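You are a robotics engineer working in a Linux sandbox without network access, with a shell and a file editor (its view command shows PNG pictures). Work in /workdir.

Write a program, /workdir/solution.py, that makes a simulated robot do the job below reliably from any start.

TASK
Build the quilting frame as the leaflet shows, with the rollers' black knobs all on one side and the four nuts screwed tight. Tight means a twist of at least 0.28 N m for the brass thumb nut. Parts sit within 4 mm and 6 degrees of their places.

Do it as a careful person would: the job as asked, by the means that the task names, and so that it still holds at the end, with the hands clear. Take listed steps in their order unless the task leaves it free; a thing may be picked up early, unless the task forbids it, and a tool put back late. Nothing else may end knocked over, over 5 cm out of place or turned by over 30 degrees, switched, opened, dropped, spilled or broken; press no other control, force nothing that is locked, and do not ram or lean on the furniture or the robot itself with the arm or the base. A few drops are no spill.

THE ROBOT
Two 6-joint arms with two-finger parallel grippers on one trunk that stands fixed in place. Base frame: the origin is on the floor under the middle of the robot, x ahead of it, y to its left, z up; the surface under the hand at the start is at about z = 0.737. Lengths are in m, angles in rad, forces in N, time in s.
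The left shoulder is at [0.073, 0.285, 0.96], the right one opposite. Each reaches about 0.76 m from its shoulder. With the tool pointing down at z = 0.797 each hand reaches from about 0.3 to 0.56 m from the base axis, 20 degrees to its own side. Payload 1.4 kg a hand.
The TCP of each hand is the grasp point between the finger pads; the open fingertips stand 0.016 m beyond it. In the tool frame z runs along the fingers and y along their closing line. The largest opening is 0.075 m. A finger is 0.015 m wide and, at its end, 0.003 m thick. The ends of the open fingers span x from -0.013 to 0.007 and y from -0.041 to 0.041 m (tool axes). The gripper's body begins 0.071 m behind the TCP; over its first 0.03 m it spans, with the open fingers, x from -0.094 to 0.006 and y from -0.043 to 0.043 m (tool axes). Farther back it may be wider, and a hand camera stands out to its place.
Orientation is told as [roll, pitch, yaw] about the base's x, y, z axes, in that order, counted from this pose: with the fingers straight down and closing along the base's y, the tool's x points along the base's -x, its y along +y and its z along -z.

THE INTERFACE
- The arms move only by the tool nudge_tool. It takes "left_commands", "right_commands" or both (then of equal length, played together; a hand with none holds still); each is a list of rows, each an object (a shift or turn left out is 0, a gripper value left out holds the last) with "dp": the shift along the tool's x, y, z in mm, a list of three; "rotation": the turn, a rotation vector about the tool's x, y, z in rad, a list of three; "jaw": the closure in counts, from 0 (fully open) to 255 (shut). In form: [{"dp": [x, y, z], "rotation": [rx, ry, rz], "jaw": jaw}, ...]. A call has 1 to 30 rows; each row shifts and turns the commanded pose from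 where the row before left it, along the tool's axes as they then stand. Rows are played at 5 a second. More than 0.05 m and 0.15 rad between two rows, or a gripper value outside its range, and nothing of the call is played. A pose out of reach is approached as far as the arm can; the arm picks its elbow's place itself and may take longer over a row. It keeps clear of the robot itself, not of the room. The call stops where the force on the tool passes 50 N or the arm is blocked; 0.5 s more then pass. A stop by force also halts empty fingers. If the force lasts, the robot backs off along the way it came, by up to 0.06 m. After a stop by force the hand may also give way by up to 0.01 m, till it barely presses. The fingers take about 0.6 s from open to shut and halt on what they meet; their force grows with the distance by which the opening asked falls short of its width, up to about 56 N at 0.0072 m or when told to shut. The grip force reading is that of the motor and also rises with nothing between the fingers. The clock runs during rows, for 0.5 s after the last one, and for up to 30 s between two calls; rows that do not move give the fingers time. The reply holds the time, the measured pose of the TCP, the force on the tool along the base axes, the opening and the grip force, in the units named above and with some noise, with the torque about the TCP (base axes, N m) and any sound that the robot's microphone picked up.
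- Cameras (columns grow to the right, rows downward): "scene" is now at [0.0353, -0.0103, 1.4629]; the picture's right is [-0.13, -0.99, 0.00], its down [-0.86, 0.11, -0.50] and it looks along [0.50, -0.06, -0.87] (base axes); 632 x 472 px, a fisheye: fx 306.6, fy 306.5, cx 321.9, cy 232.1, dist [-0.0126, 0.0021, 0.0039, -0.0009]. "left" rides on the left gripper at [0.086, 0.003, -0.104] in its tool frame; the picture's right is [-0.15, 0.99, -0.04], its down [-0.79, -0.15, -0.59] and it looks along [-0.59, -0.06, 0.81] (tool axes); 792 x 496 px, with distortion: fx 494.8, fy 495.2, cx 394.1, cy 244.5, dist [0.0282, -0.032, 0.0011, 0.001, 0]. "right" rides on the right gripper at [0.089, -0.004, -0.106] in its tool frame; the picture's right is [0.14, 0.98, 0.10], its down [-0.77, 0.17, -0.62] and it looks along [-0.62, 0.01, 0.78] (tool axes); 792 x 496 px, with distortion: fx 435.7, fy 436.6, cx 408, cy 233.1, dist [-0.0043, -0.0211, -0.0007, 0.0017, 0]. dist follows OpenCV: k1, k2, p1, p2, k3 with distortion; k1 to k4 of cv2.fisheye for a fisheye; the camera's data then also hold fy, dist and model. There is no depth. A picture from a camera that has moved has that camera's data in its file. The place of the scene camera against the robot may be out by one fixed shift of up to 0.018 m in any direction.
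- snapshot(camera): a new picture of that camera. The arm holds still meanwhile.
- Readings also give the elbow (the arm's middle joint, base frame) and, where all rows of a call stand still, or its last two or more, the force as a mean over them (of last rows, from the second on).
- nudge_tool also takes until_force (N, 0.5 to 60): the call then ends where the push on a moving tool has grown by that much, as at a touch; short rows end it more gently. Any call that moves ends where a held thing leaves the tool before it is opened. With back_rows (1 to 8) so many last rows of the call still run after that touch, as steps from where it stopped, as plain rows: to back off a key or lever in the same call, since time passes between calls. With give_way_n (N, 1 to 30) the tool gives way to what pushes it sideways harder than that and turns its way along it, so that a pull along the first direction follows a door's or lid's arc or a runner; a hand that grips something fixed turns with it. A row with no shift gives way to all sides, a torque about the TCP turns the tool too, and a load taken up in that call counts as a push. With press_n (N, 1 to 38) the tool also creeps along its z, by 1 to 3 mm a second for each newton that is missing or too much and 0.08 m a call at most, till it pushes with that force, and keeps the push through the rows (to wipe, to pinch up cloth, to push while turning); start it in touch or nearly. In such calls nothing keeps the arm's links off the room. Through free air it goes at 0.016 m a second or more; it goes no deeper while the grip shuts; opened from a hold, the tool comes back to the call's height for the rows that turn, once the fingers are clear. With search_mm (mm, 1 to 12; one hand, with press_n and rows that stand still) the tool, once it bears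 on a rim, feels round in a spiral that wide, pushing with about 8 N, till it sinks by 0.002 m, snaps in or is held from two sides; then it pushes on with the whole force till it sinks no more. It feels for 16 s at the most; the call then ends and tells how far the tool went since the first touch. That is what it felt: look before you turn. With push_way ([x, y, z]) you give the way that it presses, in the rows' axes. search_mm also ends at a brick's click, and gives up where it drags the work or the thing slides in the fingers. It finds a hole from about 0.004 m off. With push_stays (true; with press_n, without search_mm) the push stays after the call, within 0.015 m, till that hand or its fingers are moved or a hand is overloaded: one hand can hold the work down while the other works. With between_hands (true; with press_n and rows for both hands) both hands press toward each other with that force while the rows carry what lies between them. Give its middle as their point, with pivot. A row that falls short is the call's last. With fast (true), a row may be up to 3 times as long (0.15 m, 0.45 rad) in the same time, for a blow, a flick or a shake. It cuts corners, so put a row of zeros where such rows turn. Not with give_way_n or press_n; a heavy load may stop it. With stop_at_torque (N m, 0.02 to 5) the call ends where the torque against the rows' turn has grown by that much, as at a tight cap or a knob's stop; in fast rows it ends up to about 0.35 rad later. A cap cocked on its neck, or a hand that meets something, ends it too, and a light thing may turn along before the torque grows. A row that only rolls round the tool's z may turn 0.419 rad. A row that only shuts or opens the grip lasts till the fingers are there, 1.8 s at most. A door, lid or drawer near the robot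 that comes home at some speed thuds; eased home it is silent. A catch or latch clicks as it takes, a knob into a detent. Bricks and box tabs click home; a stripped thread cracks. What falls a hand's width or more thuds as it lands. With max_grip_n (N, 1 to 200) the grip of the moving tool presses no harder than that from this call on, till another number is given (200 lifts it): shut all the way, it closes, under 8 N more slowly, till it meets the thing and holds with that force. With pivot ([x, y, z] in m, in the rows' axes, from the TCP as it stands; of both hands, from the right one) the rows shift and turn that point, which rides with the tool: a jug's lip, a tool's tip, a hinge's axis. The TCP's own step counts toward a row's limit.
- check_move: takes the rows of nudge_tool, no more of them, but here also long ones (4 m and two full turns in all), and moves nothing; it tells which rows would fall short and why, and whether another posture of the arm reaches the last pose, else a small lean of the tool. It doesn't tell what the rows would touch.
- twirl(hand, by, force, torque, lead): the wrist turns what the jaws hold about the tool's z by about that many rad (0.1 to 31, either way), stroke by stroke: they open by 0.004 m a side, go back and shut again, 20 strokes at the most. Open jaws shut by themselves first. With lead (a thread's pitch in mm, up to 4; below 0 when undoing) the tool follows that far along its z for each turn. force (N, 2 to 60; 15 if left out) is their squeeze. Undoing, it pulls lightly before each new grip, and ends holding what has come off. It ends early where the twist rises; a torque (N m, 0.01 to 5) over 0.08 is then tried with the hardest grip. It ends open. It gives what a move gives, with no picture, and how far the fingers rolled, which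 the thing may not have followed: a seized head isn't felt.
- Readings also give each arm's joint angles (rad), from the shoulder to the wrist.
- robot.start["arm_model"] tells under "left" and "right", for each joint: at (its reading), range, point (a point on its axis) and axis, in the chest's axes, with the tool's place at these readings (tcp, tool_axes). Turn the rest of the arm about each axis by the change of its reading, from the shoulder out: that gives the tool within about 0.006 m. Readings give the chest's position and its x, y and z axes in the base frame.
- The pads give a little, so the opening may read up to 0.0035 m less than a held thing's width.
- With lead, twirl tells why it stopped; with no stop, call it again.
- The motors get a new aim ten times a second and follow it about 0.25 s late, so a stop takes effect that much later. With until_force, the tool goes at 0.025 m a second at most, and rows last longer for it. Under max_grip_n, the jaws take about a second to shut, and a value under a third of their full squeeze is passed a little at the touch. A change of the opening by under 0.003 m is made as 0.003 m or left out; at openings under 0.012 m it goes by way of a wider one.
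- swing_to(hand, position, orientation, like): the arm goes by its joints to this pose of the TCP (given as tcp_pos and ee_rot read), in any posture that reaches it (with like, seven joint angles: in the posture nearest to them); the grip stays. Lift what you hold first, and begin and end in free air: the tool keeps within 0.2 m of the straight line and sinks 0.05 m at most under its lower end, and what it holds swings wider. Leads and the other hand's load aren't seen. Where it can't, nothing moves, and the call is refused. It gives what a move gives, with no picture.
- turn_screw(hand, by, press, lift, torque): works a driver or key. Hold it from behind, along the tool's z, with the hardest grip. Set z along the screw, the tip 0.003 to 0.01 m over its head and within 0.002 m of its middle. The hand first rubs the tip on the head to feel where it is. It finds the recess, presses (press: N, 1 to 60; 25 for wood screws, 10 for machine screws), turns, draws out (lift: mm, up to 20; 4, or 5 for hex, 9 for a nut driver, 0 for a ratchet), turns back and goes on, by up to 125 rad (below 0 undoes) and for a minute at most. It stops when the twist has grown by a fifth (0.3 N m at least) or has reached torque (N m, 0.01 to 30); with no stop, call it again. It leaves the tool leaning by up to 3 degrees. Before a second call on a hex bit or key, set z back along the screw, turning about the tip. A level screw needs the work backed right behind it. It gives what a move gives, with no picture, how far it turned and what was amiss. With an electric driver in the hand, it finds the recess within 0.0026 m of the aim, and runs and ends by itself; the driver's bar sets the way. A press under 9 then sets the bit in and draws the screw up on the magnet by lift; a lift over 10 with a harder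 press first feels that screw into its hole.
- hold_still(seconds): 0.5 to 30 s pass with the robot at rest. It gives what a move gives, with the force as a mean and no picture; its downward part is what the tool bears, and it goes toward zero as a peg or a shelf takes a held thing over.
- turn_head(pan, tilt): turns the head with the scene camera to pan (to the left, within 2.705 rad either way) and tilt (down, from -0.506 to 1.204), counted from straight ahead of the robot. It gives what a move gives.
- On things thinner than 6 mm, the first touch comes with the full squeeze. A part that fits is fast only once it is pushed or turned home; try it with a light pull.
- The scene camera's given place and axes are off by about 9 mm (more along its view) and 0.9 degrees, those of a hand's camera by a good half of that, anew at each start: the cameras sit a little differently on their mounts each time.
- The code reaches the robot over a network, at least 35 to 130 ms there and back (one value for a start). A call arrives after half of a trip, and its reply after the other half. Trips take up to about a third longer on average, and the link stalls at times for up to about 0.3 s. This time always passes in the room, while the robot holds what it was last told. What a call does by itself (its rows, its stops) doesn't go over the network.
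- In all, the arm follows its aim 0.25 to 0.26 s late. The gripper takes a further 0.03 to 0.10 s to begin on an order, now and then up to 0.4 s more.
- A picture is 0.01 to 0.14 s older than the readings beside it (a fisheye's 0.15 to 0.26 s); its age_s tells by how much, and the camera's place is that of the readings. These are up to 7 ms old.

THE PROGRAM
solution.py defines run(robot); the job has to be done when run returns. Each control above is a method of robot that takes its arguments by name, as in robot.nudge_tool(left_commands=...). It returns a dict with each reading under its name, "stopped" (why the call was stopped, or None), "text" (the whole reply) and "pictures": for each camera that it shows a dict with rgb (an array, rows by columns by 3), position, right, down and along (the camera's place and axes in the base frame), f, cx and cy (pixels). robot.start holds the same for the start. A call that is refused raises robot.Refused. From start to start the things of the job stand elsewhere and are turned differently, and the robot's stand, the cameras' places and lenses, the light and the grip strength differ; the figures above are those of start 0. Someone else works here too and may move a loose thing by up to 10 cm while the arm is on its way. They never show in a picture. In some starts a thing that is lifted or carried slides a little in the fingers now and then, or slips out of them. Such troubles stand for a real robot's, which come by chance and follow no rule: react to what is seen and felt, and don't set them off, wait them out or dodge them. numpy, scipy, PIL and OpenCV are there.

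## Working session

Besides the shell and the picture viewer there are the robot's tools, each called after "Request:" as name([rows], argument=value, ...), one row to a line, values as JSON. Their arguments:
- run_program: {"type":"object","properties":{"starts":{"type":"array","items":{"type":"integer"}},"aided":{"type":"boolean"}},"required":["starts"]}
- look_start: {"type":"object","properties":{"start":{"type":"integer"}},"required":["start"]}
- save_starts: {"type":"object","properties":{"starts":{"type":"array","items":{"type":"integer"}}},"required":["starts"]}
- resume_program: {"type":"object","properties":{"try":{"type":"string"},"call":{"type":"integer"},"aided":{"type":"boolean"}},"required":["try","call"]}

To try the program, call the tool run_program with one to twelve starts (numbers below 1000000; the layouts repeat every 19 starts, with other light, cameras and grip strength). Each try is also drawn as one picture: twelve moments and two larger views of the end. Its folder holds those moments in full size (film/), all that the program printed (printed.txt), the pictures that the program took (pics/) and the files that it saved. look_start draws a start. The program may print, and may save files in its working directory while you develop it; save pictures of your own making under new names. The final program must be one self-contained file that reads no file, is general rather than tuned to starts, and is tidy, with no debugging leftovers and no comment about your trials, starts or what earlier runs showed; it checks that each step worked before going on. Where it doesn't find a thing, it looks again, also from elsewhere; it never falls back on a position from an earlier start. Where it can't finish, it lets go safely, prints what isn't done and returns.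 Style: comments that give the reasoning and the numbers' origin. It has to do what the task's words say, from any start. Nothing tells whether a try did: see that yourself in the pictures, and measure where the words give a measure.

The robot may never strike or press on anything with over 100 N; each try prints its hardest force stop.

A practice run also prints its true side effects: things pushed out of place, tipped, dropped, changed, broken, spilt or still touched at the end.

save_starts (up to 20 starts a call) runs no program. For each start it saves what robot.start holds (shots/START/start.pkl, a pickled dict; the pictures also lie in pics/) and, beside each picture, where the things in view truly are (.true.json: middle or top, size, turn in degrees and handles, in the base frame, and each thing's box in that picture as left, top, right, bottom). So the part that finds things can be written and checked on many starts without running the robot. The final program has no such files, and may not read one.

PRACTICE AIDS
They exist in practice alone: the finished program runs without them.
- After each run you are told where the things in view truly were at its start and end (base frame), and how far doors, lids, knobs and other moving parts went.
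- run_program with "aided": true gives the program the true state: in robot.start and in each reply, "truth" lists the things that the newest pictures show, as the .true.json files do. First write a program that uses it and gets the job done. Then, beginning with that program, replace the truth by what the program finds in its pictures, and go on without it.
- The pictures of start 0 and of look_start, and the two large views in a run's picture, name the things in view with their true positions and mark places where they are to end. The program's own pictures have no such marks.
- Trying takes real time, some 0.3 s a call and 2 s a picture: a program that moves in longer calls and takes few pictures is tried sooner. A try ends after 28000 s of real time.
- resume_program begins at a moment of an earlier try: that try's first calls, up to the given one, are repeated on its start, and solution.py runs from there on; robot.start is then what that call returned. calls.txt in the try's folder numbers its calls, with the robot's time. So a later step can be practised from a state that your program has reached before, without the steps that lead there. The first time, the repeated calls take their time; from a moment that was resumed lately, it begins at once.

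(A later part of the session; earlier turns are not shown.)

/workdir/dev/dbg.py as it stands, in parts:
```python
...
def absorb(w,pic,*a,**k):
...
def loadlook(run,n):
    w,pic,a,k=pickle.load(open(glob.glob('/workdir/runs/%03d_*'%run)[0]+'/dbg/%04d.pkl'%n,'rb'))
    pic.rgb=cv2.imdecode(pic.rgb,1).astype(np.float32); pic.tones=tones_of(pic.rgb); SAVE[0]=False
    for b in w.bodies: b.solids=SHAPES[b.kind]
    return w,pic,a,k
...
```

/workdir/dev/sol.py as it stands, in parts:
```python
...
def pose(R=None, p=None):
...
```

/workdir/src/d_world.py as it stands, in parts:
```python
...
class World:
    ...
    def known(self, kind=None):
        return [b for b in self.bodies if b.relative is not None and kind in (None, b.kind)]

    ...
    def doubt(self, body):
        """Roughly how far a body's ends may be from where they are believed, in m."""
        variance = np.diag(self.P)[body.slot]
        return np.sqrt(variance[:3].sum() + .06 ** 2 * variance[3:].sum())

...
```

```bash
cd /workdir && cat src/g_job.py dev/dbg.py dev/build.sh solution.py
```

```text
def frame_places(base):
    """The leaflet's steps.  Within a step the far places come first: the hand then never has
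    to reach over what it has built."""
    def place(kind, x, y, z, entry, supports=(), yaw=0.0):
        return Place(kind, base, flat(np.array([x, y, z]) * MM, yaw), entry, supports)

    sides, rail_top = (SOCKET_Y, -SOCKET_Y), LEG_BODY + RAIL_HEIGHT
    legs = [place('leg', x, y, 0, TENON) for x in (SOCKET_X, -SOCKET_X) for y in sides]
    rails = [place('rail', 0, y, LEG_BODY + RAIL_HEIGHT / 2, STUD, legs[i::2]) for i, y in enumerate(sides)]
    rollers = [place('roller', k * NOTCH_PITCH, 0, rail_top - NOTCH_DEPTH + AXLE / 2, 19, rails, -np.pi / 2)
               for k in (1, 0, -1)]
    keepers = [place('keeper', 0, y, rail_top + KEEPER_HEIGHT / 2, STUD - RAIL_HEIGHT, legs[i::2])
               for i, y in enumerate(sides)]
    nuts = [place('nut', *leg.relative[:2, 3] / MM, LEG_BODY + STUD + NUT_HEIGHT / 2 - 4.5, 4.5, [leg])
            for leg in legs]
    return legs + rails + rollers + keepers + nuts


SLIP = np.array([5 * MM, .7 * MM, 5 * MM, 1.5 * DEG, 6 * DEG, 1.5 * DEG])  # between the pads
SHOVE = spread(8, 0, 0, 4)                                               # along the mat
PITCH = 1.25  # the studs' thread is M8


class Builder:
    """The job itself.  Each step looks before it acts, and checks what came of it."""

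    def __init__(self, robot):
        self.link = Link(robot)
        self.world = World(self.link)
        self.finder, self.planner = Finder(self.world), Planner(self.world)
        self.places = frame_places(self.world.base)
        self.grip, self.tight = None, []

    # --- getting about
    def park(self, arm):
        """Out to the side, where the arm hides nothing from the head camera."""
        w, goal = self.world, tool_pose([.25, .5 * arm.side, .99], .8 * arm.side)
        if norm(arm.pose[:3, 3] - goal[:3, 3]) > .04:
            blind = w.board.relative is None  # at the start the hands are above everything
            arm.follow(self.planner.eased(arm, [arm.q, arm.reach(goal)]) if blind else self.planner.way(arm, goal))
            w.refresh()

    def travel(self, arm, goal):
        self.world.refresh()
        self.park(self.world.other(arm))
        arm.follow(self.planner.way(arm, goal))
        self.world.refresh()

    def rise(self, arm, height, step=.008):
        """Straight up; where the arm is too short for that, up and back along the fingers."""
        start = arm.true_pose(arm.q)
        for share in (0, .3, .7):
            path = arm.line(shifted(start, height * unit(EZ - share * 3 * start[:3, 2])), step)
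            if path:
                break
        arm.follow(path or self.planner.eased(arm, [arm.q, self.planner.raised(arm, arm.q, start, start[2, 3] + height, 0)]))
        self.world.refresh()

    def view(self, point, suspects=None, swing=0.0, arm=None):
        """Look at a point with a hand's camera, below the fingertips, where nothing hides it."""
        w, options = self.world, []
        for arm, yaw, tilt in itertools.product([arm] if arm else w.arms, np.arange(-1.2, 1.3, .4), (-.15, .1, .35)):
            out = point[:2] - arm.foot
            M = tool_pose(0 * EZ, np.arctan2(out[1], out[0]) + yaw, tilt)
            sight = M[:3, :3] @ [-.4, 0, .92]
            eye = point + sight / sight[2] * (w.board.pose[2, 3] + .27 - point[2])
            M = shifted(M, eye - apply(M, arm.camera[:3, 3]))
            hidden = cast(w.known(), eye, [point - eye])[0][0] < .88
            options.append((self.planner.strain(arm, M, 0) + (yaw - swing) ** 2 / 2 + tilt + 2 * hidden + 2 * norm(out), arm, M))
        for cost, arm, M in sorted(options, key=lambda option: option[0]):
            if cost < np.inf and self.planner.gap(apply(M, self.planner.balls[arm][0]), self.planner.balls[arm][1]) > .02:
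                self.travel(arm, M)
                if arm.opening < .07:
                    arm.jaws(.075)
                return w.look(arm, suspects)
        return self.overview()

    def overview(self, suspects=None):
        for arm in self.world.arms:
            self.park(arm)
        return self.world.look(None, suspects)

    # --- finding
    def survey(self):
        """Find the board, then what stands in its holders, then the loose parts."""
        w = self.world
        for arm in w.arms:
            self.park(arm)
        for pan, tilt in ((0, 1.05), (.3, .95), (-.3, .95), (0, 1.2)):
            self.link.call('turn_head', pan=pan, tilt=tilt)
            picture = w.snapshot()
            if self.finder.board(picture):
                break
        else:
            raise Trouble('the project board is not to be seen')
        for k, leg in enumerate(b for b in w.bodies if b.kind == 'leg'):
            hole = np.array([(k - 1.5) * RACK_PITCH, RACK_Y, RACK_HEIGHT]) * MM
            w.put(leg, w.board, w.on(w.board, flat(hole)), spread(.6, .3, .2, 2))
        for arm, y in itertools.product(w.arms[::-1], (.1, .33)):
            picture = self.view(apply(w.board.pose, [0, y * arm.side, 0]), arm=arm)
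        for k, roller in enumerate(b for b in w.bodies if b.kind == 'roller'):
            notch = np.array([CRADLE_X, CRADLE_Y + (k - 1) * CRADLE_PITCH, CRADLE_AXIS]) * MM
            self.finder.choose(picture, roller, [w.on(w.board, flat(notch, yaw)) for yaw in (0, np.pi)],
                               np.array([3, .5, .3, 0, 0, 3]) * 1e-3, GOOD_MATCH)
        picture = self.overview()
        for kind in ('nut', 'rail', 'keeper'):
            self.finder.parts(picture, kind)

    def loose(self, kind):
        return [b for b in self.world.known(kind) if all(place.part is not b for place in self.places)]

    def search(self, kind):
        """Seek the missing parts of a kind: from the head, then with the hands over the whole
        work area, beginning where one was last seen or, if never, behind the leg rack."""
        w = self.world
        missing = [b for b in w.bodies if b.kind == kind and b.relative is None]
        if not missing:
            return
        last = missing[0].pose[:3, 3] if missing[0].pose[2, 3] else apply(w.board.pose, [0, -.5, 0])
        spots = apply(w.board.pose, [[x, y, 0] for x in (0, -.18, .16) for y in np.arange(-.48, .5, .16)])
        spots = sorted([np.r_[last[:2], spots[0, 2]], *spots], key=lambda spot: norm(spot[:2] - last[:2]))
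        self.finder.parts(self.overview(), kind)
        for swing, spot in itertools.product((0, .8), spots):
            if all(b.relative is not None for b in missing):
                return
            self.finder.parts(self.view(spot, swing=swing), kind)

    def confirm(self, picture, body):
        """Raise unless a body showed where it is believed; it then counts as missing."""
        if body.match < GOOD_MATCH and body.seen > 8:
            self.world.forget(body)
            raise Trouble(f'a {body.kind} is not where it was expected')

    # --- taking and putting
    def choose(self, place):
        """Which part to take how, and where to: its place, or a spot for a change of grip."""
        w, planner = self.world, self.planner
        self.search(place.kind)
        goal = w.where(place)[:3, 3]
        parts = sorted(self.loose(place.kind), key=lambda b: norm(b.pose[:3, 3] - goal))
        if not parts:
            raise Trouble(f'no {place.kind} is to be seen')
        for arm in w.arms:
            self.park(arm)
        best = (np.inf,)
        for part in parts:
            plan = planner.transfer(part, place, limit=best[0] - .2) if best[0] > .5 else None
            if plan:
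                best = (*plan, place, part)
        for part in parts:
            if best[0] > 2:
                plan = planner.relay(part, place, self.relay_spots(part, place), best[0] - 1)
                best = (*plan, part) if plan else best
        if len(best) == 1:
            raise Trouble(f'no way to get a {place.kind} to its place')
        return best[1:]

    def relay_spots(self, part, place):
        """A leg waits in a free socket, a keeper bar on the rollers, anything else lies flat."""
        w = self.world
        if part.kind == 'leg':
            return [Place('leg', w.base, p.relative, p.entry) for p in self.places[3::-1] if not p.part and p is not place]
        arms = [min(w.arms, key=lambda arm: norm(arm.foot - M[:2, 3])) for M in (part.pose, w.where(place))]
        spots = list(itertools.islice(self.planner.free_spots(part, arms), 10))
        if part.kind == 'keeper':
            height = LEG_BODY + RAIL_HEIGHT - NOTCH_DEPTH + (AXLE + ROLLER_DIAMETER + KEEPER_HEIGHT) / 2
            spots.insert(0, Place('keeper', w.base, flat([0, 0, height * MM])))
        return spots

    def take(self, part, arm, grip):
        w = self.world

        def above(height):
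            return shifted(part.pose @ grip.relative, height * EZ)

        self.travel(arm, above(.04))
        arm.jaws(grip.opening)
        for height in (.016, .004):
            before = part.pose
            self.confirm(w.look(arm, {part: SHOVE}), part)
            if norm(difference(part.pose, before) * [1, 1, 1, 0, 0, .06]) > .008:
                raise Trouble(f'a {part.kind} has moved')
            arm.move(above(height), .007)
        narrow = grip.opening - grip.width < .012
        miss = arm.settle(above(0), within=(1, 1, 1, 25, 25, 25) if narrow else (1.6, 1.6, 1, 25, 25, 25), tries=4)
        if norm(miss[:3]) > .005:
            raise Trouble(f'the hand does not get to a {part.kind}')
        # Shut gently first, so that the part is centred and not flicked away.
        arm.jaws(0, 12)
        arm.jaws(0)
        if not -.004 < arm.opening - grip.width < .002:
            arm.jaws(grip.opening)
            w.forget(part)
            raise Trouble(f'the grip missed a {part.kind}')
        w.refresh()
        w.put(part, arm, self.squared(arm, part, grip), np.array([.8, .4, .8, 8, 14, 8]) * 1e-3)
        arm.held, self.grip = part, grip
        self.rise(arm, .025 + (STUD * w.mm if part.pose[2, 3] > w.base.pose[2, 3] + .06 else 0), .005)
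        self.check_grip(arm)

    @staticmethod
    def squared(arm, part, grip):
        """A part's pose once the pads have centred it and turned it square to themselves."""
        relative, planned = inverse(arm.pose) @ part.pose, inverse(grip.relative)
        relative = turned(relative, np.cross(relative[:3, :3] @ grip.relative[:3, 1], EY), 0 * EZ)
        relative[1, 3] = planned[1, 3]
        return arm.pose @ relative

    def check_grip(self, arm, loaded=False, suspects=None):
        """See how the part sits in the fingers now."""
        if arm.opening < self.grip.width / 2:
            raise Trouble(f'a {arm.held.kind} slipped out of the fingers')
        self.world.loosen(arm.held, SLIP / 12)
        return self.world.look(arm, {arm.held: SLIP, **(suspects or {})}, loaded)

    def put(self, arm, place):
        """Bring the held part over its place, lower it in, let go and see how it sits."""
        w, part = self.world, arm.held
        S = self.planner.best_turn(arm, place, self.grip.opening)
        if S is None:
            raise Trouble(f'a {part.kind} cannot be put down with this grip')
        entry = place.entry * w.mm

        def above(height):
            return shifted(w.where(place) @ S @ inverse(part.relative), height * EZ)

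        self.travel(arm, above(entry + .016))
        self.check_grip(arm, suspects={w.base: SHOVE})
        if entry:
            arm.move(above(entry + .004), .004)
            for _ in range(3):
                self.check_grip(arm)
                tip = apply(part.relative, -EZ * TENON * w.mm * (part.kind == 'leg'))
                before = arm.q
                yaw = dict(leg=20, nut=200).get(part.kind, 8)
                arm.settle(above(entry + .003), tip, (.7, .7, 1.5, 20, 20, yaw), tries=4)
                if before is arm.q:
                    break
        self.lower(arm, above, entry)
        self.let_go(arm, place, S)

    def lower(self, arm, above, entry):
        """Down in stages.  Where the part bears on a rim, a light push and a small spiral with
        some twisting let it find the opening."""
        part, stalls = arm.held, 0

        def height():
            return (arm.true_pose(arm.q) @ part.relative - above(0) @ part.relative)[2, 3]

        while True:
            goal = max(height() - .011, -.003)
            arm.move(above(goal), .003)
            print('      lower', round(goal * 1000, 1), round(height() * 1000, 1))
            if goal > -.003 and height() < goal + .003:
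                continue
            if not entry:
                return
            self.check_grip(arm, loaded=True)
            before = height()
            print('      seen', round(height() * 1000, 1))
            if before < .0012:
                return
            self.wiggle(arm, above(before), .003 + .0015 * stalls, 3 + 3 * (before < entry - .004))
            print('      wiggled', round(height() * 1000, 1))
            if height() < .002:
                return
            stalls += height() > before - .003
            if stalls == 3:
                self.rise(arm, entry + .012 - height(), .004)
                raise Trouble(f'a {part.kind} does not go in')

    @staticmethod
    def wiggle(arm, M, radius, push):
        path, middle = [], (M @ arm.held.relative)[:3, 3]
        for i, share in enumerate([*np.linspace(0, 1, 25), .6, .2, 0]):
            offset = share * radius * turn(i * np.pi / 4 * EZ)[:, 0]
            twist = share * 10 * radius * np.sin(i * 1.2) * EZ
            path.append(arm.reach(shifted(turned(M, twist, middle), offset), .01))
        arm.follow([q for q in path if q is not None] or [arm.q], -push * EZ)

    def let_go(self, arm, place, S):
        w, part = self.world, arm.held
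        arm.follow([arm.q])  # takes the load off
        arm.jaws(self.grip.opening)
        arm.held = None
        w.loosen(w.base, spread(1, 0, 0, .4))
        deviations = spread(.6, 1.5, .7, 2 * (part.kind == 'leg')) if place.entry else spread(2, .5, 0, 2)
        w.put(part, place.parent, w.where(place) @ S, deviations)
        self.rise(arm, .035)
        picture = w.look(arm, {w.base: SHOVE, part: spread(3, 8, 4, 3)})
        self.confirm(picture, part)
        miss = difference(part.pose, w.where(place) @ S)
        print('      sits', miss * 1000, part.match)
        if place.entry and (norm(miss[:3]) > .0025 or norm(miss[3:5]) > 2.5 * DEG):
            raise Trouble(f'a {part.kind} does not sit right')
        place.part = part

    def fill(self, place):
        for _ in range(4):
            if place.part:
                return
            arm = next((arm for arm in self.world.arms if arm.held), None)
            if arm:
                spots = itertools.chain([place], self.relay_spots(arm.held, place))
                target = next((s for s in spots if self.planner.best_turn(arm, s, self.grip.opening) is not None), place)
            else:
                arm, grip, target, part = self.choose(place)
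                print('TAKE', part.kind, self.places.index(place), arm.name, target is place, np.arccos(-(part.pose @ grip.relative)[2, 2]) / DEG, grip.width)
                self.take(part, arm, grip)
            self.put(arm, target)
        raise Trouble(f'a {place.kind} does not get to its place')

    def recover(self):
        """After trouble: note what has fallen, and get empty hands clear of the work."""
        w = self.world
        for arm in w.arms:
            if arm.held and arm.opening < self.grip.width / 2:
                w.forget(arm.held)
                arm.held = None
            w.refresh()
            if not arm.held and w.board.relative is not None and self.planner.hand_gap(arm, arm.q, arm.pose, arm.opening) < .015:
                self.rise(arm, .04)

    def persist(self, step, *arguments):
        for attempt in range(6):
            try:
                if attempt:
                    self.recover()
                return step(*arguments)
            except Trouble as trouble:
                print(f'Trying again, as {trouble}.')
                reason = trouble
        raise reason

    def build(self):
        if self.world.board.relative is None:
            self.persist(self.survey)
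        for place in self.places:
            self.persist(self.fill, place)


def run(robot):
    builder = Builder(robot)
    builder.build()
"""Development hooks: logging, overlays, checkpoints. Not part of the final program."""
import sys, os, pickle, time, glob
os.environ.setdefault('OPENBLAS_NUM_THREADS','1')
sys.path.insert(0,'/workdir/dev')
import sol
from sol import *
np.set_printoptions(precision=1,suppress=True,linewidth=170)
NAMES={'frame leg':'leg','notched rail':'rail','quilt roller':'roller','keeper bar':'keeper','brass thumb nut':'nut','frame base':'base','project board':'board'}
class Rec:
    def __init__(s,robot,n0=0):
        s.robot=robot; s.start=robot.start; s.Refused=robot.Refused; s.n=n0; s.truth=robot.start.get('truth')
        s.f=open('log.pkl','wb'); s.put('start',{},robot.start)
    def put(s,n,k,r):
        r=dict(r); r['pictures']={c:{a:b for a,b in p.items() if a!='rgb'} for c,p in r.get('pictures',{}).items()}
        pickle.dump((n,k,r),s.f); s.f.flush()
    def __getattr__(s,n):
        if n.startswith('__'): raise AttributeError(n)
        def f(**k):
            try: r=getattr(s.robot,n)(**k)
            except s.Refused as e: print('   REFUSED',n,e); raise
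            s.n+=1; s.put(n,k,r); s.truth=r.get('truth',s.truth)
            ex=[l for l in r['text'].split('\n') if not l.startswith(('t:','left_','right_','chest','head pan','taken','left joints allow','right joints allow'))]
            if ex or r['stopped']: print('   #%d %s:'%(s.n,n),r['stopped'],'|'.join(ex)[:400])
            return r
        return f
def overlay(w,pic,sc=1):
    scn=w.scenery(pic)
    E=Edges(pic,scn,[b for b in scn if b.kind!='arm'])
    im=cv2.resize(pic.rgb[...,::-1].astype(np.uint8),None,fx=sc,fy=sc,interpolation=cv2.INTER_CUBIC)
    if len(E.pixels):
        o,wt=E.candidates(pic,4); _,bel=nearest_edges(o,wt,0*o[:,0],1.2)
        for p,b in zip(E.pixels,bel): cv2.circle(im,tuple((((p+.5)*sc-.5)*16).round().astype(int)),14,(0,255,0) if b>.4 else (0,0,255),-1,cv2.LINE_AA,4)
    return im[::-1,::-1].copy() if pic.arm else im
def dump(obj,link,f):
    r=link.robot; link.robot=None
    try: pickle.dump(obj,open(f,'wb'))
    finally: link.robot=r
_absorb=World.absorb
SAVE=[True]
def absorb(w,pic,*a,**k):
    n=getattr(w.link.robot,'n',0); name=pic.arm.name if pic.arm else 'scene'; t=time.process_time()
    if SAVE[0]:
        os.makedirs('dbg',exist_ok=True); rgb,tn,bl=pic.rgb,pic.tones,pic.blurs
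        pic.rgb=cv2.imencode('.jpg',rgb.astype(np.uint8),[1,98,cv2.IMWRITE_JPEG_SAMPLING_FACTOR,0x111111])[1]; pic.tones=None; pic.blurs={}
        dump((w,pic,a,k),w.link,'dbg/%04d.pkl'%n); pic.rgb,pic.tones,pic.blurs=rgb,tn,bl
    before={b:b.relative for b in w.known()}; h=pic.pose.copy()
    _absorb(w,pic,*a,**k)
    d=difference(pic.pose,h); s=''
    for b in w.known():
        if b.seen>6:
            e=difference(b.relative,before[b]); big=norm(e[:3])>.001 or norm(e[3:])>.017
            if big or b.match<.65 or isinstance(b.parent,Arm): s+=' %s%d:%.2f/%d'%(b.kind[:3],w.bodies.index(b),b.match,b.seen)+('%s%s'%(e[:3]*1000,e[3:]/DEG) if big else '')
    T=getattr(w.link.robot,'truth',None)
    if T and pic.arm and pic.arm.held: s+=' '+held_error(w,pic.arm.held,T)
    print('  look #%d %s cam %.1fmm %.2fdeg s=%.4f f=%.2f (%.1fs)'%(n,name,norm(d[:3])*1000,norm(d[3:])/DEG,w.scale,pic.arm.fingers.match if pic.arm else 0,time.process_time()-t),s)
    if SAVE[0]: cv2.imwrite('dbg/%04d.jpg'%n,overlay(w,pic),[1,88])
World.absorb=absorb
def loadlook(run,n):
    w,pic,a,k=pickle.load(open(glob.glob('/workdir/runs/%03d_*'%run)[0]+'/dbg/%04d.pkl'%n,'rb'))
    pic.rgb=cv2.imdecode(pic.rgb,1).astype(np.float32); pic.tones=tones_of(pic.rgb); SAVE[0]=False
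    for b in w.bodies: b.solids=SHAPES[b.kind]
    return w,pic,a,k
def from_truth(w,things):
    """rough start values from the truth, for experiments"""
    g={}
    for t in things: g.setdefault(NAMES[t['name']],[]).append(t)
    w.scale=g['roller'][0]['size'][0]/.302; yaw=g['roller'][0]['yaw']*DEG
    r=np.mean([t['centre'] for t in g['roller']],0); l=np.mean([t['centre'] for t in g['leg']],0); c=(r*395+l*338)/733; c[2]=g['nut'][0]['foot_top_z'][0]
    w.put(w.board,None,flat(c,yaw),spread(3,2,0,.7))
    w.put(w.base,w.board,w.on(w.board,flat([.035,0,.02])),spread(1,0,0,.5))
    for k in ('leg','rail','roller','keeper','nut'):
        for b,t in zip([b for b in w.bodies if b.kind==k],g[k]):
            p=np.array(t['centre'])
            if k=='leg': p[2]=c[2]+20*w.mm
            if k=='roller': p=p-turn(EZ*t['yaw']*DEG)[:,0]*4.5*w.mm
            w.put(b,w.board,flat(p,t['yaw']*DEG),spread(2,.5,0,1*(k!='nut')))
def compare(w,truth):
    out=[]
    for t in truth:
        k=NAMES[t['name']]; off={'leg':51,'base':-10,'board':7}.get(k,0)
        ds=[apply(b.pose,[0,0,off*w.mm])-t['centre'] for b in w.known(k)]
        if ds: out.append('%s%s'%(k[:3],min(ds,key=norm)*1000))
    print('  vs truth',*out)
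def resume(robot,run,n):
    w,pic,a,k=loadlook(run,n); w.link.robot=Rec(robot,n); w.absorb(pic,*a,**k); SAVE[0]=True
    return w,w.link.robot
OFF={'leg':[0,0,50.8],'base':[0,0,-10],'roller':[4.7,0,0]}
def held_error(w,h,T):
    def err(b):
        c=apply(b.pose,np.array(OFF.get(b.kind,[0,0,0]))*w.mm); ts=[t for t in T if NAMES.get(t['name'])==b.kind]
        if not ts: return None,None
        t=min(ts,key=lambda t:norm(c-t['centre'])); return (c-t['centre'])*1000,t
    e,t=err(h)
    if t is None: return ''
    refs=sorted([b for b in w.known()[1:] if b is not h],key=lambda b:norm(b.pose[:3,3]-h.pose[:3,3]))[:5]
    r=[x for x in (err(b)[0] for b in refs) if x is not None and norm(x)<15]
    return 'ERR%s tilt %s/%.1f'%(e-(np.mean(r[:3],0) if r else 0),t['tilt'],np.arccos(min(1,abs(h.pose[2,2])))/DEG)
def start(robot):
    b=Builder(Rec(robot)); b.world.builder=b; return b
def again(robot,run,n):
    w,r=resume(robot,run,n); return w.builder
#!/bin/bash
cd /workdir && cat src/[a-z]_*.py > dev/sol.py && python3 -m py_compile dev/sol.py
import sys; sys.path.insert(0,'/workdir/dev')
from dbg import *
def run(robot):
    start(robot).build()
```

```bash
cd /workdir && tail -60 runs/012_start3/printed.txt | cut -c1-260; ls runs/012_start3; tail -12 runs/012_start3/calls.txt | cut -c1-200
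```

```text
  look #186 right cam 0.8mm 0.05deg s=0.9574 f=0.86 (0.6s)  leg5:0.68/105 ERR[ 0.9 -0.2 -1.1] tilt 1/0.1
  look #188 right cam 1.5mm 0.44deg s=0.9577 f=0.86 (0.8s)  leg5:0.71/81[-0.2  0.1  0.2][-0.   1.1 -0.2] ERR[ 0.   0.8 -1.2] tilt 1/1.3
  look #190 right cam 0.4mm 0.08deg s=0.9578 f=0.82 (0.8s)  leg5:0.70/78 ERR[-0.   1.4 -1.1] tilt 1/0.4
  look #192 right cam 0.4mm 0.05deg s=0.9579 f=0.83 (0.9s)  leg5:0.72/78 ERR[ 0.   1.3 -1.2] tilt 0/0.5
  look #195 right cam 0.3mm 0.04deg s=0.9579 f=0.87 (0.8s)  leg5:0.72/71 ERR[ 0.2  1.4 -1.2] tilt 0/0.7
      lower 8.5 8.5
      lower -2.5 -0.8
      lower -3.0 -0.8
  look #199 right cam 1.0mm 0.14deg s=0.9579 f=0.86 (0.8s)  leg2:0.65/21 leg5:0.72/67[ 0.6  0.1 -2. ][-0.3 -0.8 -0.4] rol9:0.14/7 ERR[ 0.1 -0.1  1.2] tilt 1/1.0
      seen 1.9
      wiggled 2.3
      lower -3.0 1.6
  look #202 right cam 0.4mm 0.11deg s=0.9579 f=0.88 (0.8s)  leg5:0.73/69 ERR[-0.1 -0.6  0.9] tilt 0/0.1
      seen 1.6
      wiggled 0.6
  look #207 right cam 0.3mm 0.05deg s=0.9579 f=0.87 (2.2s)  leg5:0.70/73[-0.1 -0.1  1.1][ 0.4  0.  -0.9] rol10:0.64/11
      sits [ -0.1  -0.1   1.    7.6  -0.2 -16.5] 0.7049726814588656
TAKE rail 4 left True 15.000000000213843 0.019158765090482425
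  look #212 left cam 0.7mm 0.14deg s=0.9578 f=0.83 (0.3s) 
  look #214 left cam 0.7mm 0.08deg s=0.9578 f=0.83 (0.9s) 
  look #220 left cam 1.0mm 0.16deg s=0.9577 f=0.68 (0.8s)  rai7:0.63/95 ERR[-0.6 -0.4 -0.3] tilt 1/0.5
  look #222 left cam 2.5mm 0.16deg s=0.9577 f=0.74 (0.8s)  rai7:0.63/81 ERR[-0.2  0.5 -0.7] tilt 1/0.4
  look #224 left cam 0.4mm 0.09deg s=0.9577 f=0.71 (0.8s)  rai7:0.63/76 ERR[-0.8 -0.1  0.2] tilt 1/0.2
  look #229 left cam 0.4mm 0.05deg s=0.9577 f=0.73 (0.8s)  rai7:0.63/76 ERR[-0.1  0.2 -0.1] tilt 1/0.5
      lower 36.3 36.4
      lower 25.4 24.5
      lower 13.5 11.8
      lower 0.8 0.0
      lower -3.0 -0.1
  look #235 left cam 1.3mm 0.21deg s=0.9576 f=0.73 (0.9s)  rai7:0.63/61 ERR[ 0.3 -0.4 -0.2] tilt 1/0.1
      seen 0.3
  look #239 left cam 0.6mm 0.06deg s=0.9576 f=0.85 (0.9s)  bas1:0.87/27[ 1.3 -0.2 -0. ][-0.  -0.   0.1] rai7:0.74/51[ 0.  -1.3 -1.7][ 0.4 -0.8 -0. ]
      sits [ -0.   -1.2  -1.6   6.5 -15.1  -0. ] 0.7378542003192323
Trying again, as no way to get a rail to its place.
Trying again, as no way to get a rail to its place.
Trying again, as no way to get a rail to its place.
Trying again, as no way to get a rail to its place.
Trying again, as no way to get a rail to its place.
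Trying again, as no way to get a rail to its place.
Traceback (most recent call last):
  File "solution.py", line 4, in run
    start(robot).build()
    ~~~~~~~~~~~~~~~~~~^^
  File "/workdir/dev/sol.py", line 1932, in build
    self.persist(self.fill, place)
    ~~~~~~~~~~~~^^^^^^^^^^^^^^^^^^
  File "/workdir/dev/sol.py", line 1926, in persist
    raise reason
  File "/workdir/dev/sol.py", line 1922, in persist
    return step(*arguments)
  File "/workdir/dev/sol.py", line 1900, in fill
    arm, grip, target, part = self.choose(place)
                              ~~~~~~~~~~~^^^^^^^
  File "/workdir/dev/sol.py", line 1748, in choose
    raise Trouble(f'no way to get a {place.kind} to its place')
sol.Trouble: no way to get a rail to its place
calls.txt
dbg
film
film.png
log.pkl
pics
printed.txt
solution.py
229 458.8 s snapshot
230 461.2 s nudge_tool
231 462.8 s nudge_tool
232 464.4 s nudge_tool
233 466.1 s nudge_tool
234 467.2 s nudge_tool
235 467.4 s snapshot
236 469.3 s nudge_tool
237 470.3 s nudge_tool
238 472.1 s nudge_tool
239 472.2 s snapshot
240 479.2 s nudge_tool
```

```bash
cd /workdir && cat > dev/t1.py <<'EOF'
from dbg import *
w,pic,a,k=loadlook(12,239)
w.absorb(pic,*a,**k)
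for b in w.known():
    print(b.kind, (b.pose[:3,3]*1000), Rotation.from_matrix(b.pose[:3,:3]).as_euler('xyz',degrees=True), '%.2f'%b.match, w.doubt(b)*1000)
EOF
cd dev && python3 t1.py; head -30 ../runs/012_start3/printed.txt | cut -c1-300; ls ../runs/012_start3/dbg | head -30; cat plantest.py findtest.py; cat ../shots/3/pics/*scene*.true.json | head -40
```

```text
  look #0 left cam 0.6mm 0.07deg s=0.9576 f=0.85 (0.9s)  bas1:0.87/28[ 1.3 -0.2 -0. ][-0.  -0.   0.1] rai7:0.74/51[ 0.  -1.3 -1.7][ 0.4 -0.9  0. ]
board [466.5  57.2 756.2] [ 0.  -0.  -2.6] 0.82 5.024911433030434
base [501.7  55.5 775.4] [-0.   0.  -2.4] 0.87 0.6845013626137584
leg [579.5 179.3 775.3] [-0.3 -0.3 87.4] 0.74 0.5679007140017681
leg [435.8 185.2 775.8] [ -0.1   0.3 177.9] 0.00 0.7101570439098104
leg [568.2 -73.8 774.7] [-0.1  0.1 -1.7] 0.00 0.7450921273744007
leg [424.5 -67.9 776.4] [ 0.  -0.4 86.6] 0.00 0.9895724145431756
rail [ 470.8 -128.4  768. ] [180.    0.  173.9] 0.00 0.3793750854682482
rail [507.6 181.  852.2] [ -0.4   0.9 177.6] 0.74 0.981649401531895
roller [473.8 322.3 773.4] [ 0.  -0.  -2.6] 0.83 0.17208246951931422
roller [476.2 379.6 773.4] [ 0.  -0.  -2.6] 0.81 0.21541500116522105
roller [478.8 436.9 773.4] [ 0.  -0.  -2.5] 0.00 0.30318317255604654
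keeper [ 407.5 -180.8  762. ] [ -0.    0.  170.2] 0.00 0.543549759362259
keeper [ 403.3 -247.8  762.1] [ 0. -0. 13.] 0.00 0.5319792880104532
nut [360.6 174.4 763. ] [ 0.  -0.   0.4] 0.00 0.5750547687520364
nut [343.9 -56.3 763.1] [ 0.  -0.   0.4] 0.00 0.330495468311932
nut [334.1  86.5 763.1] [ 0.  -0.   0.4] 0.00 0.29617687976535945
nut [328.8  30.2 763.1] [ 0.  -0.   0.4] 0.00 0.37575159426499793
  look #5 right cam 5.2mm 2.47deg s=0.9811 f=0.83 (0.2s)  boa0:0.67/174[-2.3  1.   2.9][ 0.   0.  -0.7]
  look #7 right cam 7.0mm 1.21deg s=0.9594 f=0.82 (0.2s)  boa0:0.88/38[-2.4 -8.   2.6][-0.   0.   0.9]
  look #10 left cam 8.2mm 2.99deg s=0.9552 f=0.83 (0.4s)  boa0:0.62/59[-3.9 -1.5  0.8][ 0.  -0.   0.2]
  look #12 left cam 2.9mm 0.57deg s=0.9560 f=0.85 (0.3s)  boa0:0.61/168[-1.7  0.3  0.7][0.  0.  0.2]
  look #14 scene cam 2.2mm 0.15deg s=0.9567 f=0.00 (0.9s)  leg2:0.46/60 leg3:0.57/69 leg4:0.62/64 leg5:0.56/51
TAKE leg 0 left True 67.50000056426707 0.02267463884511065
  look #19 left cam 10.6mm 0.37deg s=0.9638 f=0.88 (0.2s) 
  look #21 left cam 1.3mm 0.09deg s=0.9624 f=0.88 (0.2s) 
  look #27 left cam 1.9mm 0.15deg s=0.9637 f=0.77 (0.2s)  leg2:0.82/33 ERR[-1.2  1.7  0.1] tilt 0/0.7
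  look #30 left cam 0.2mm 0.04deg s=0.9636 f=0.77 (0.1s)  leg2:0.77/60 ERR[-1.   0.6  4.4] tilt 1/1.8
  look #32 left cam 0.1mm 0.02deg s=0.9635 f=0.76 (0.1s)  leg2:0.78/60 ERR[-0.9  1.   4.2] tilt 0/0.3
  look #37 left cam 0.1mm 0.01deg s=0.9634 f=0.74 (0.1s)  leg2:0.79/60 ERR[-1.3  1.6  4.1] tilt 1/0.2
      lower 8.4 19.2
  look #39 left cam 0.1mm 0.00deg s=0.9633 f=0.73 (0.2s)  leg2:0.77/60 ERR[-1.6  1.2  3.7] tilt 3/2.1
      seen 19.0
      wiggled 16.7
      lower 5.7 18.2
  look #42 left cam 0.0mm 0.00deg s=0.9633 f=0.72 (0.1s)  leg2:0.79/60 ERR[-2.5  0.7  3. ] tilt 3/2.4
      seen 18.4
      wiggled 17.2
      lower 6.2 18.8
  look #45 left cam 0.1mm 0.01deg s=0.9632 f=0.73 (0.1s)  leg2:0.79/60 ERR[-2.6 -1.3  3.4] tilt 3/2.1
      seen 18.7
      wiggled 4.4
      lower -3.0 3.1
  look #48 left cam 0.1mm 0.01deg s=0.9631 f=0.72 (0.1s)  leg2:0.79/59 ERR[-1.7  0.7  2.8] tilt 0/0.6
      seen 3.1
      wiggled 0.7
  look #53 left cam 1.1mm 0.10deg s=0.9627 f=0.87 (0.1s) 
      sits [-0.  -0.   0.9  4.1 11.4 -7.2] 0.7796720102666468
0005.jpg
0005.pkl
0007.jpg
0007.pkl
0010.jpg
0010.pkl
0012.jpg
0012.pkl
0014.jpg
0014.pkl
0019.jpg
0019.pkl
0021.jpg
0021.pkl
0027.jpg
0027.pkl
0030.jpg
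0030.pkl
0032.jpg
0032.pkl
0037.jpg
0037.pkl
0039.jpg
0039.pkl
0042.jpg
0042.pkl
0045.jpg
0045.pkl
0048.jpg
0048.pkl
import sys; sys.path.insert(0,'/workdir/dev')
from dbg import *
import json
def world(s):
    st=pickle.load(open('/workdir/shots/%d/start.pkl'%s,'rb')); w=World(Link(type('r',(),{'start':st})))
    T={}
    for f in glob.glob('/workdir/shots/%d/pics/*.true.json'%s):
        j=json.load(open(f)); j=j if isinstance(j,list) else j['things']
        for t in j: T[(t['name'],tuple(t['centre']))]=t
    T=[t for t in T.values() if t['name'] in NAMES]
    from_truth(w,T)
    return w,T,st
def park(w):
    for a in w.arms: a.q=a.reach(tool_pose([.25,a.side*.5,.97],a.side*.8,0))
    w.refresh()
if __name__=='__main__':
  for s in map(int,sys.argv[1:]):
    w,T,st=world(s); park(w); P=Planner(w); t0=time.time(); print('== start',s,w.board.pose[:3,3]*1000); done=[]; out=''
    for pl in frame_places(w.base):
        best=None; cand=[b for b in w.known(pl.kind) if b not in done]
        for b in cand:
            r=P.transfer(b,pl,limit=best[0] if best else np.inf)
            if r: best=(*r,b)
        if best:
            c,a,g,b=best; M=b.pose@g.relative; out+=' %s:%s%.1f/t%d/w%d'%(pl.kind[:3],a.name[0],c,np.arccos(-M[2,2])/DEG+.5,g.width*1000)
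        else: out+=' %s:NONE'%pl.kind[:3]; b=cand[0] if cand else [x for x in w.bodies if x.kind==pl.kind and x not in done][0]
        w.put(b,w.base,w.where(pl),np.zeros(6)); done.append(b)
        if pl.kind=='nut':
            M=shifted(b.pose,-EZ*7*w.mm); w.put(b,w.base,M,np.zeros(6)); a,t,y0,y1=P.strokes(M)
            out+=' [D%d %s t%d %d..%d]'%(min(norm(M[:2,3]-x.foot) for x in w.arms)*1000,a and a.name[0],t/DEG+.5,y0/DEG,y1/DEG)
    print(out,'%.0fs'%(time.time()-t0),flush=True)
import sys; sys.path.insert(0,'/workdir/dev')
from plantest import *
SAVE[0]=False
for s in map(int,sys.argv[1:]):
    wt,T,st=world(s); w=World(wt.link); F=Finder(w); p=Picture(st['pictures']['scene']); w.refresh(); t0=time.time()
    ok=F.board(p); o='%d board %s %.2f %.2f %s'%(s,ok,w.board.match,w.base.match,difference(w.board.pose,wt.board.pose)*1000)
    if ok:
        for b,x in zip([b for b in w.bodies if b.kind=='leg'],(-1.5,-.5,.5,1.5)): w.put(b,w.board,w.on(w.board,flat(np.array([x*70,RACK_Y,20])*MM)),spread(.5,.3,0,2))
        for b,y in zip([b for b in w.bodies if b.kind=='roller'],(-1,0,1)): w.put(b,w.board,w.on(w.board,flat(np.array([CRADLE_X,CRADLE_Y+60*y,18])*MM)),spread(.5,.3,0,0))
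        for k in ('nut','keeper','rail'):
            F.parts(p,k); o+=' | '+k
            for b in w.known(k): o+=' %.0f'%min([norm((b.relative-c.relative)[:2,3])*1000 for c in wt.known(k)]+[999])
        cv2.imwrite('/tmp/f%d.png'%s,overlay(w,p,1.5)[150:550,100:900])
    print(o,'%.1fs'%(time.time()-t0),flush=True)
{"time_s": 0.0, "things": [{"name": "frame leg", "centre": [0.354, -0.316, 0.827], "size": [0.023, 0.023, 0.128], "yaw": 87.0, "tilt": 0, "foot_top_z": [0.763, 0.891], "box": [455, 277, 478, 301]}, {"name": "frame leg", "centre": [0.421, -0.319, 0.827], "size": [0.023, 0.023, 0.128], "yaw": 87.0, "tilt": 0, "foot_top_z": [0.763, 0.891], "box": [454, 253, 475, 279]}, {"name": "frame leg", "centre": [0.488, -0.322, 0.827], "size": [0.023, 0.023, 0.128], "yaw": 87.0, "tilt": 0, "foot_top_z": [0.763, 0.891], "box": [452, 231, 472, 257]}, {"name": "frame leg", "centre": [0.555, -0.325, 0.827], "size": [0.023, 0.023, 0.128], "yaw": -91.0, "tilt": 0, "foot_top_z": [0.763, 0.891], "box": [450, 210, 469, 239]}, {"name": "notched rail", "centre": [0.489, 0.268, 0.77], "size": [0.176, 0.019, 0.023], "yaw": 178.0, "tilt": 0, "foot_top_z": [0.759, 0.782], "box": [240, 249, 251, 265]}, {"name": "notched rail", "centre": [0.476, -0.129, 0.77], "size": [0.176, 0.019, 0.023], "yaw": -6.0, "tilt": 0, "foot_top_z": [0.759, 0.782], "box": [384, 226, 398, 285]}, {"name": "quilt roller", "centre": [0.489, 0.436, 0.776], "size": [0.289, 0.027, 0.027], "yaw": -3.0, "tilt": 11, "foot_top_z": [0.76, 0.792], "box": [182, 197, 221, 276]}, {"name": "quilt roller", "centre": [0.487, 0.379, 0.776], "size": [0.289, 0.027, 0.027], "yaw": -3.0, "tilt": 11, "foot_top_z": [0.76, 0.792], "box": [199, 194, 237, 280]}, {"name": "quilt roller", "centre": [0.484, 0.321, 0.776], "size": [0.289, 0.027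, 0.027], "yaw": -3.0, "tilt": 11, "foot_top_z": [0.76, 0.792], "box": [216, 196, 253, 284]}, {"name": "keeper bar", "centre": [0.412, -0.18, 0.765], "size": [0.176, 0.019, 0.011], "yaw": 170.0, "tilt": 0, "foot_top_z": [0.759, 0.77], "box": [401, 248, 417, 308]}, {"name": "keeper bar", "centre": [0.408, -0.247, 0.765], "size": [0.176, 0.019, 0.011], "yaw": -167.0, "tilt": 0, "foot_top_z": [0.759, 0.77], "box": [418, 251, 448, 312]}, {"name": "brass thumb nut", "centre": [0.366, 0.174, 0.765], "size": [0.026, 0.026, 0.013], "yaw": -20.0, "tilt": 0, "foot_top_z": [0.759, 0.772], "box": [270, 275, 281, 286]}, {"name": "brass thumb nut", "centre": [0.339, 0.086, 0.765], "size": [0.026, 0.026, 0.013], "yaw": -105.0, "tilt": 0, "foot_top_z": [0.759, 0.772], "box": [302, 289, 313, 299]}, {"name": "brass thumb nut", "centre": [0.334, 0.03, 0.765], "size": [0.026, 0.026, 0.013], "yaw": 4.0, "tilt": 0, "foot_top_z": [0.759, 0.772], "box": [323, 293, 335, 303]}, {"name": "brass thumb nut", "centre": [0.349, -0.056, 0.765], "size": [0.026, 0.026, 0.013], "yaw": -39.0, "tilt": 0, "foot_top_z": [0.759, 0.772], "box": [358, 290, 369, 301]}, {"name": "project board", "centre": [0.472, 0.057, 0.765], "size": [0.824, 0.307, 0.033], "yaw": -93.0, "tilt": 0, "foot_top_z": [0.749, 0.782], "box": [176, 200, 472, 319]}]}
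```

Request:
save_starts(starts=[20,21,22,23,24,25,26,27,28,29,30,31,32,33,34,35,36,37,38,39])

```text
shots/20: start.pkl, pics/000_scene.true.json, pics/000_right.true.json, pics/000_left.true.json
shots/21: start.pkl, pics/000_scene.true.json, pics/000_right.true.json, pics/000_left.true.json
shots/22: start.pkl, pics/000_scene.true.json, pics/000_right.true.json, pics/000_left.true.json
shots/23: start.pkl, pics/000_scene.true.json, pics/000_right.true.json, pics/000_left.true.json
shots/24: start.pkl, pics/000_scene.true.json, pics/000_right.true.json, pics/000_left.true.json
shots/25: start.pkl, pics/000_scene.true.json, pics/000_right.true.json, pics/000_left.true.json
shots/26: start.pkl, pics/000_scene.true.json, pics/000_right.true.json, pics/000_left.true.json
shots/27: start.pkl, pics/000_scene.true.json, pics/000_right.true.json, pics/000_left.true.json
shots/28: start.pkl, pics/000_scene.true.json, pics/000_right.true.json, pics/000_left.true.json
shots/29: start.pkl, pics/000_scene.true.json, pics/000_right.true.json, pics/000_left.true.json
shots/30: start.pkl, pics/000_scene.true.json, pics/000_right.true.json, pics/000_left.true.json
shots/31: start.pkl, pics/000_scene.true.json, pics/000_right.true.json, pics/000_left.true.json
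shots/32: start.pkl, pics/000_scene.true.json, pics/000_right.true.json, pics/000_left.true.json
shots/33: start.pkl, pics/000_scene.true.json, pics/000_right.true.json, pics/000_left.true.json
shots/34: start.pkl, pics/000_scene.true.json, pics/000_right.true.json, pics/000_left.true.json
shots/35: start.pkl, pics/000_scene.true.json, pics/000_right.true.json, pics/000_left.true.json
shots/36: start.pkl, pics/000_scene.true.json, pics/000_right.true.json, pics/000_left.true.json
shots/37: start.pkl, pics/000_scene.true.json, pics/000_right.true.json, pics/000_left.true.json
shots/38: start.pkl, pics/000_scene.true.json, pics/000_right.true.json, pics/000_left.true.json
shots/39: start.pkl, pics/000_scene.true.json, pics/000_right.true.json, pics/000_left.true.json
```

Request:
save_starts(starts=[40,41,42,43,44,45,46,47,48,49,50,51,52,53,54,55,56,57,58,59])

```text
shots/40: start.pkl, pics/000_scene.true.json, pics/000_right.true.json, pics/000_left.true.json
shots/41: start.pkl, pics/000_scene.true.json, pics/000_right.true.json, pics/000_left.true.json
shots/42: start.pkl, pics/000_scene.true.json, pics/000_right.true.json, pics/000_left.true.json
shots/43: start.pkl, pics/000_scene.true.json, pics/000_right.true.json, pics/000_left.true.json
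shots/44: start.pkl, pics/000_scene.true.json, pics/000_right.true.json, pics/000_left.true.json
shots/45: start.pkl, pics/000_scene.true.json, pics/000_right.true.json, pics/000_left.true.json
shots/46: start.pkl, pics/000_scene.true.json, pics/000_right.true.json, pics/000_left.true.json
shots/47: start.pkl, pics/000_scene.true.json, pics/000_right.true.json, pics/000_left.true.json
shots/48: start.pkl, pics/000_scene.true.json, pics/000_right.true.json, pics/000_left.true.json
shots/49: start.pkl, pics/000_scene.true.json, pics/000_right.true.json, pics/000_left.true.json
shots/50: start.pkl, pics/000_scene.true.json, pics/000_right.true.json, pics/000_left.true.json
shots/51: start.pkl, pics/000_scene.true.json, pics/000_right.true.json, pics/000_left.true.json
shots/52: start.pkl, pics/000_scene.true.json, pics/000_right.true.json, pics/000_left.true.json
shots/53: start.pkl, pics/000_scene.true.json, pics/000_right.true.json, pics/000_left.true.json
shots/54: start.pkl, pics/000_scene.true.json, pics/000_right.true.json, pics/000_left.true.json
shots/55: start.pkl, pics/000_scene.true.json, pics/000_right.true.json, pics/000_left.true.json
shots/56: start.pkl, pics/000_scene.true.json, pics/000_right.true.json, pics/000_left.true.json
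shots/57: start.pkl, pics/000_scene.true.json, pics/000_right.true.json, pics/000_left.true.json
shots/58: start.pkl, pics/000_scene.true.json, pics/000_right.true.json, pics/000_left.true.json
shots/59: start.pkl, pics/000_scene.true.json, pics/000_right.true.json, pics/000_left.true.json
```

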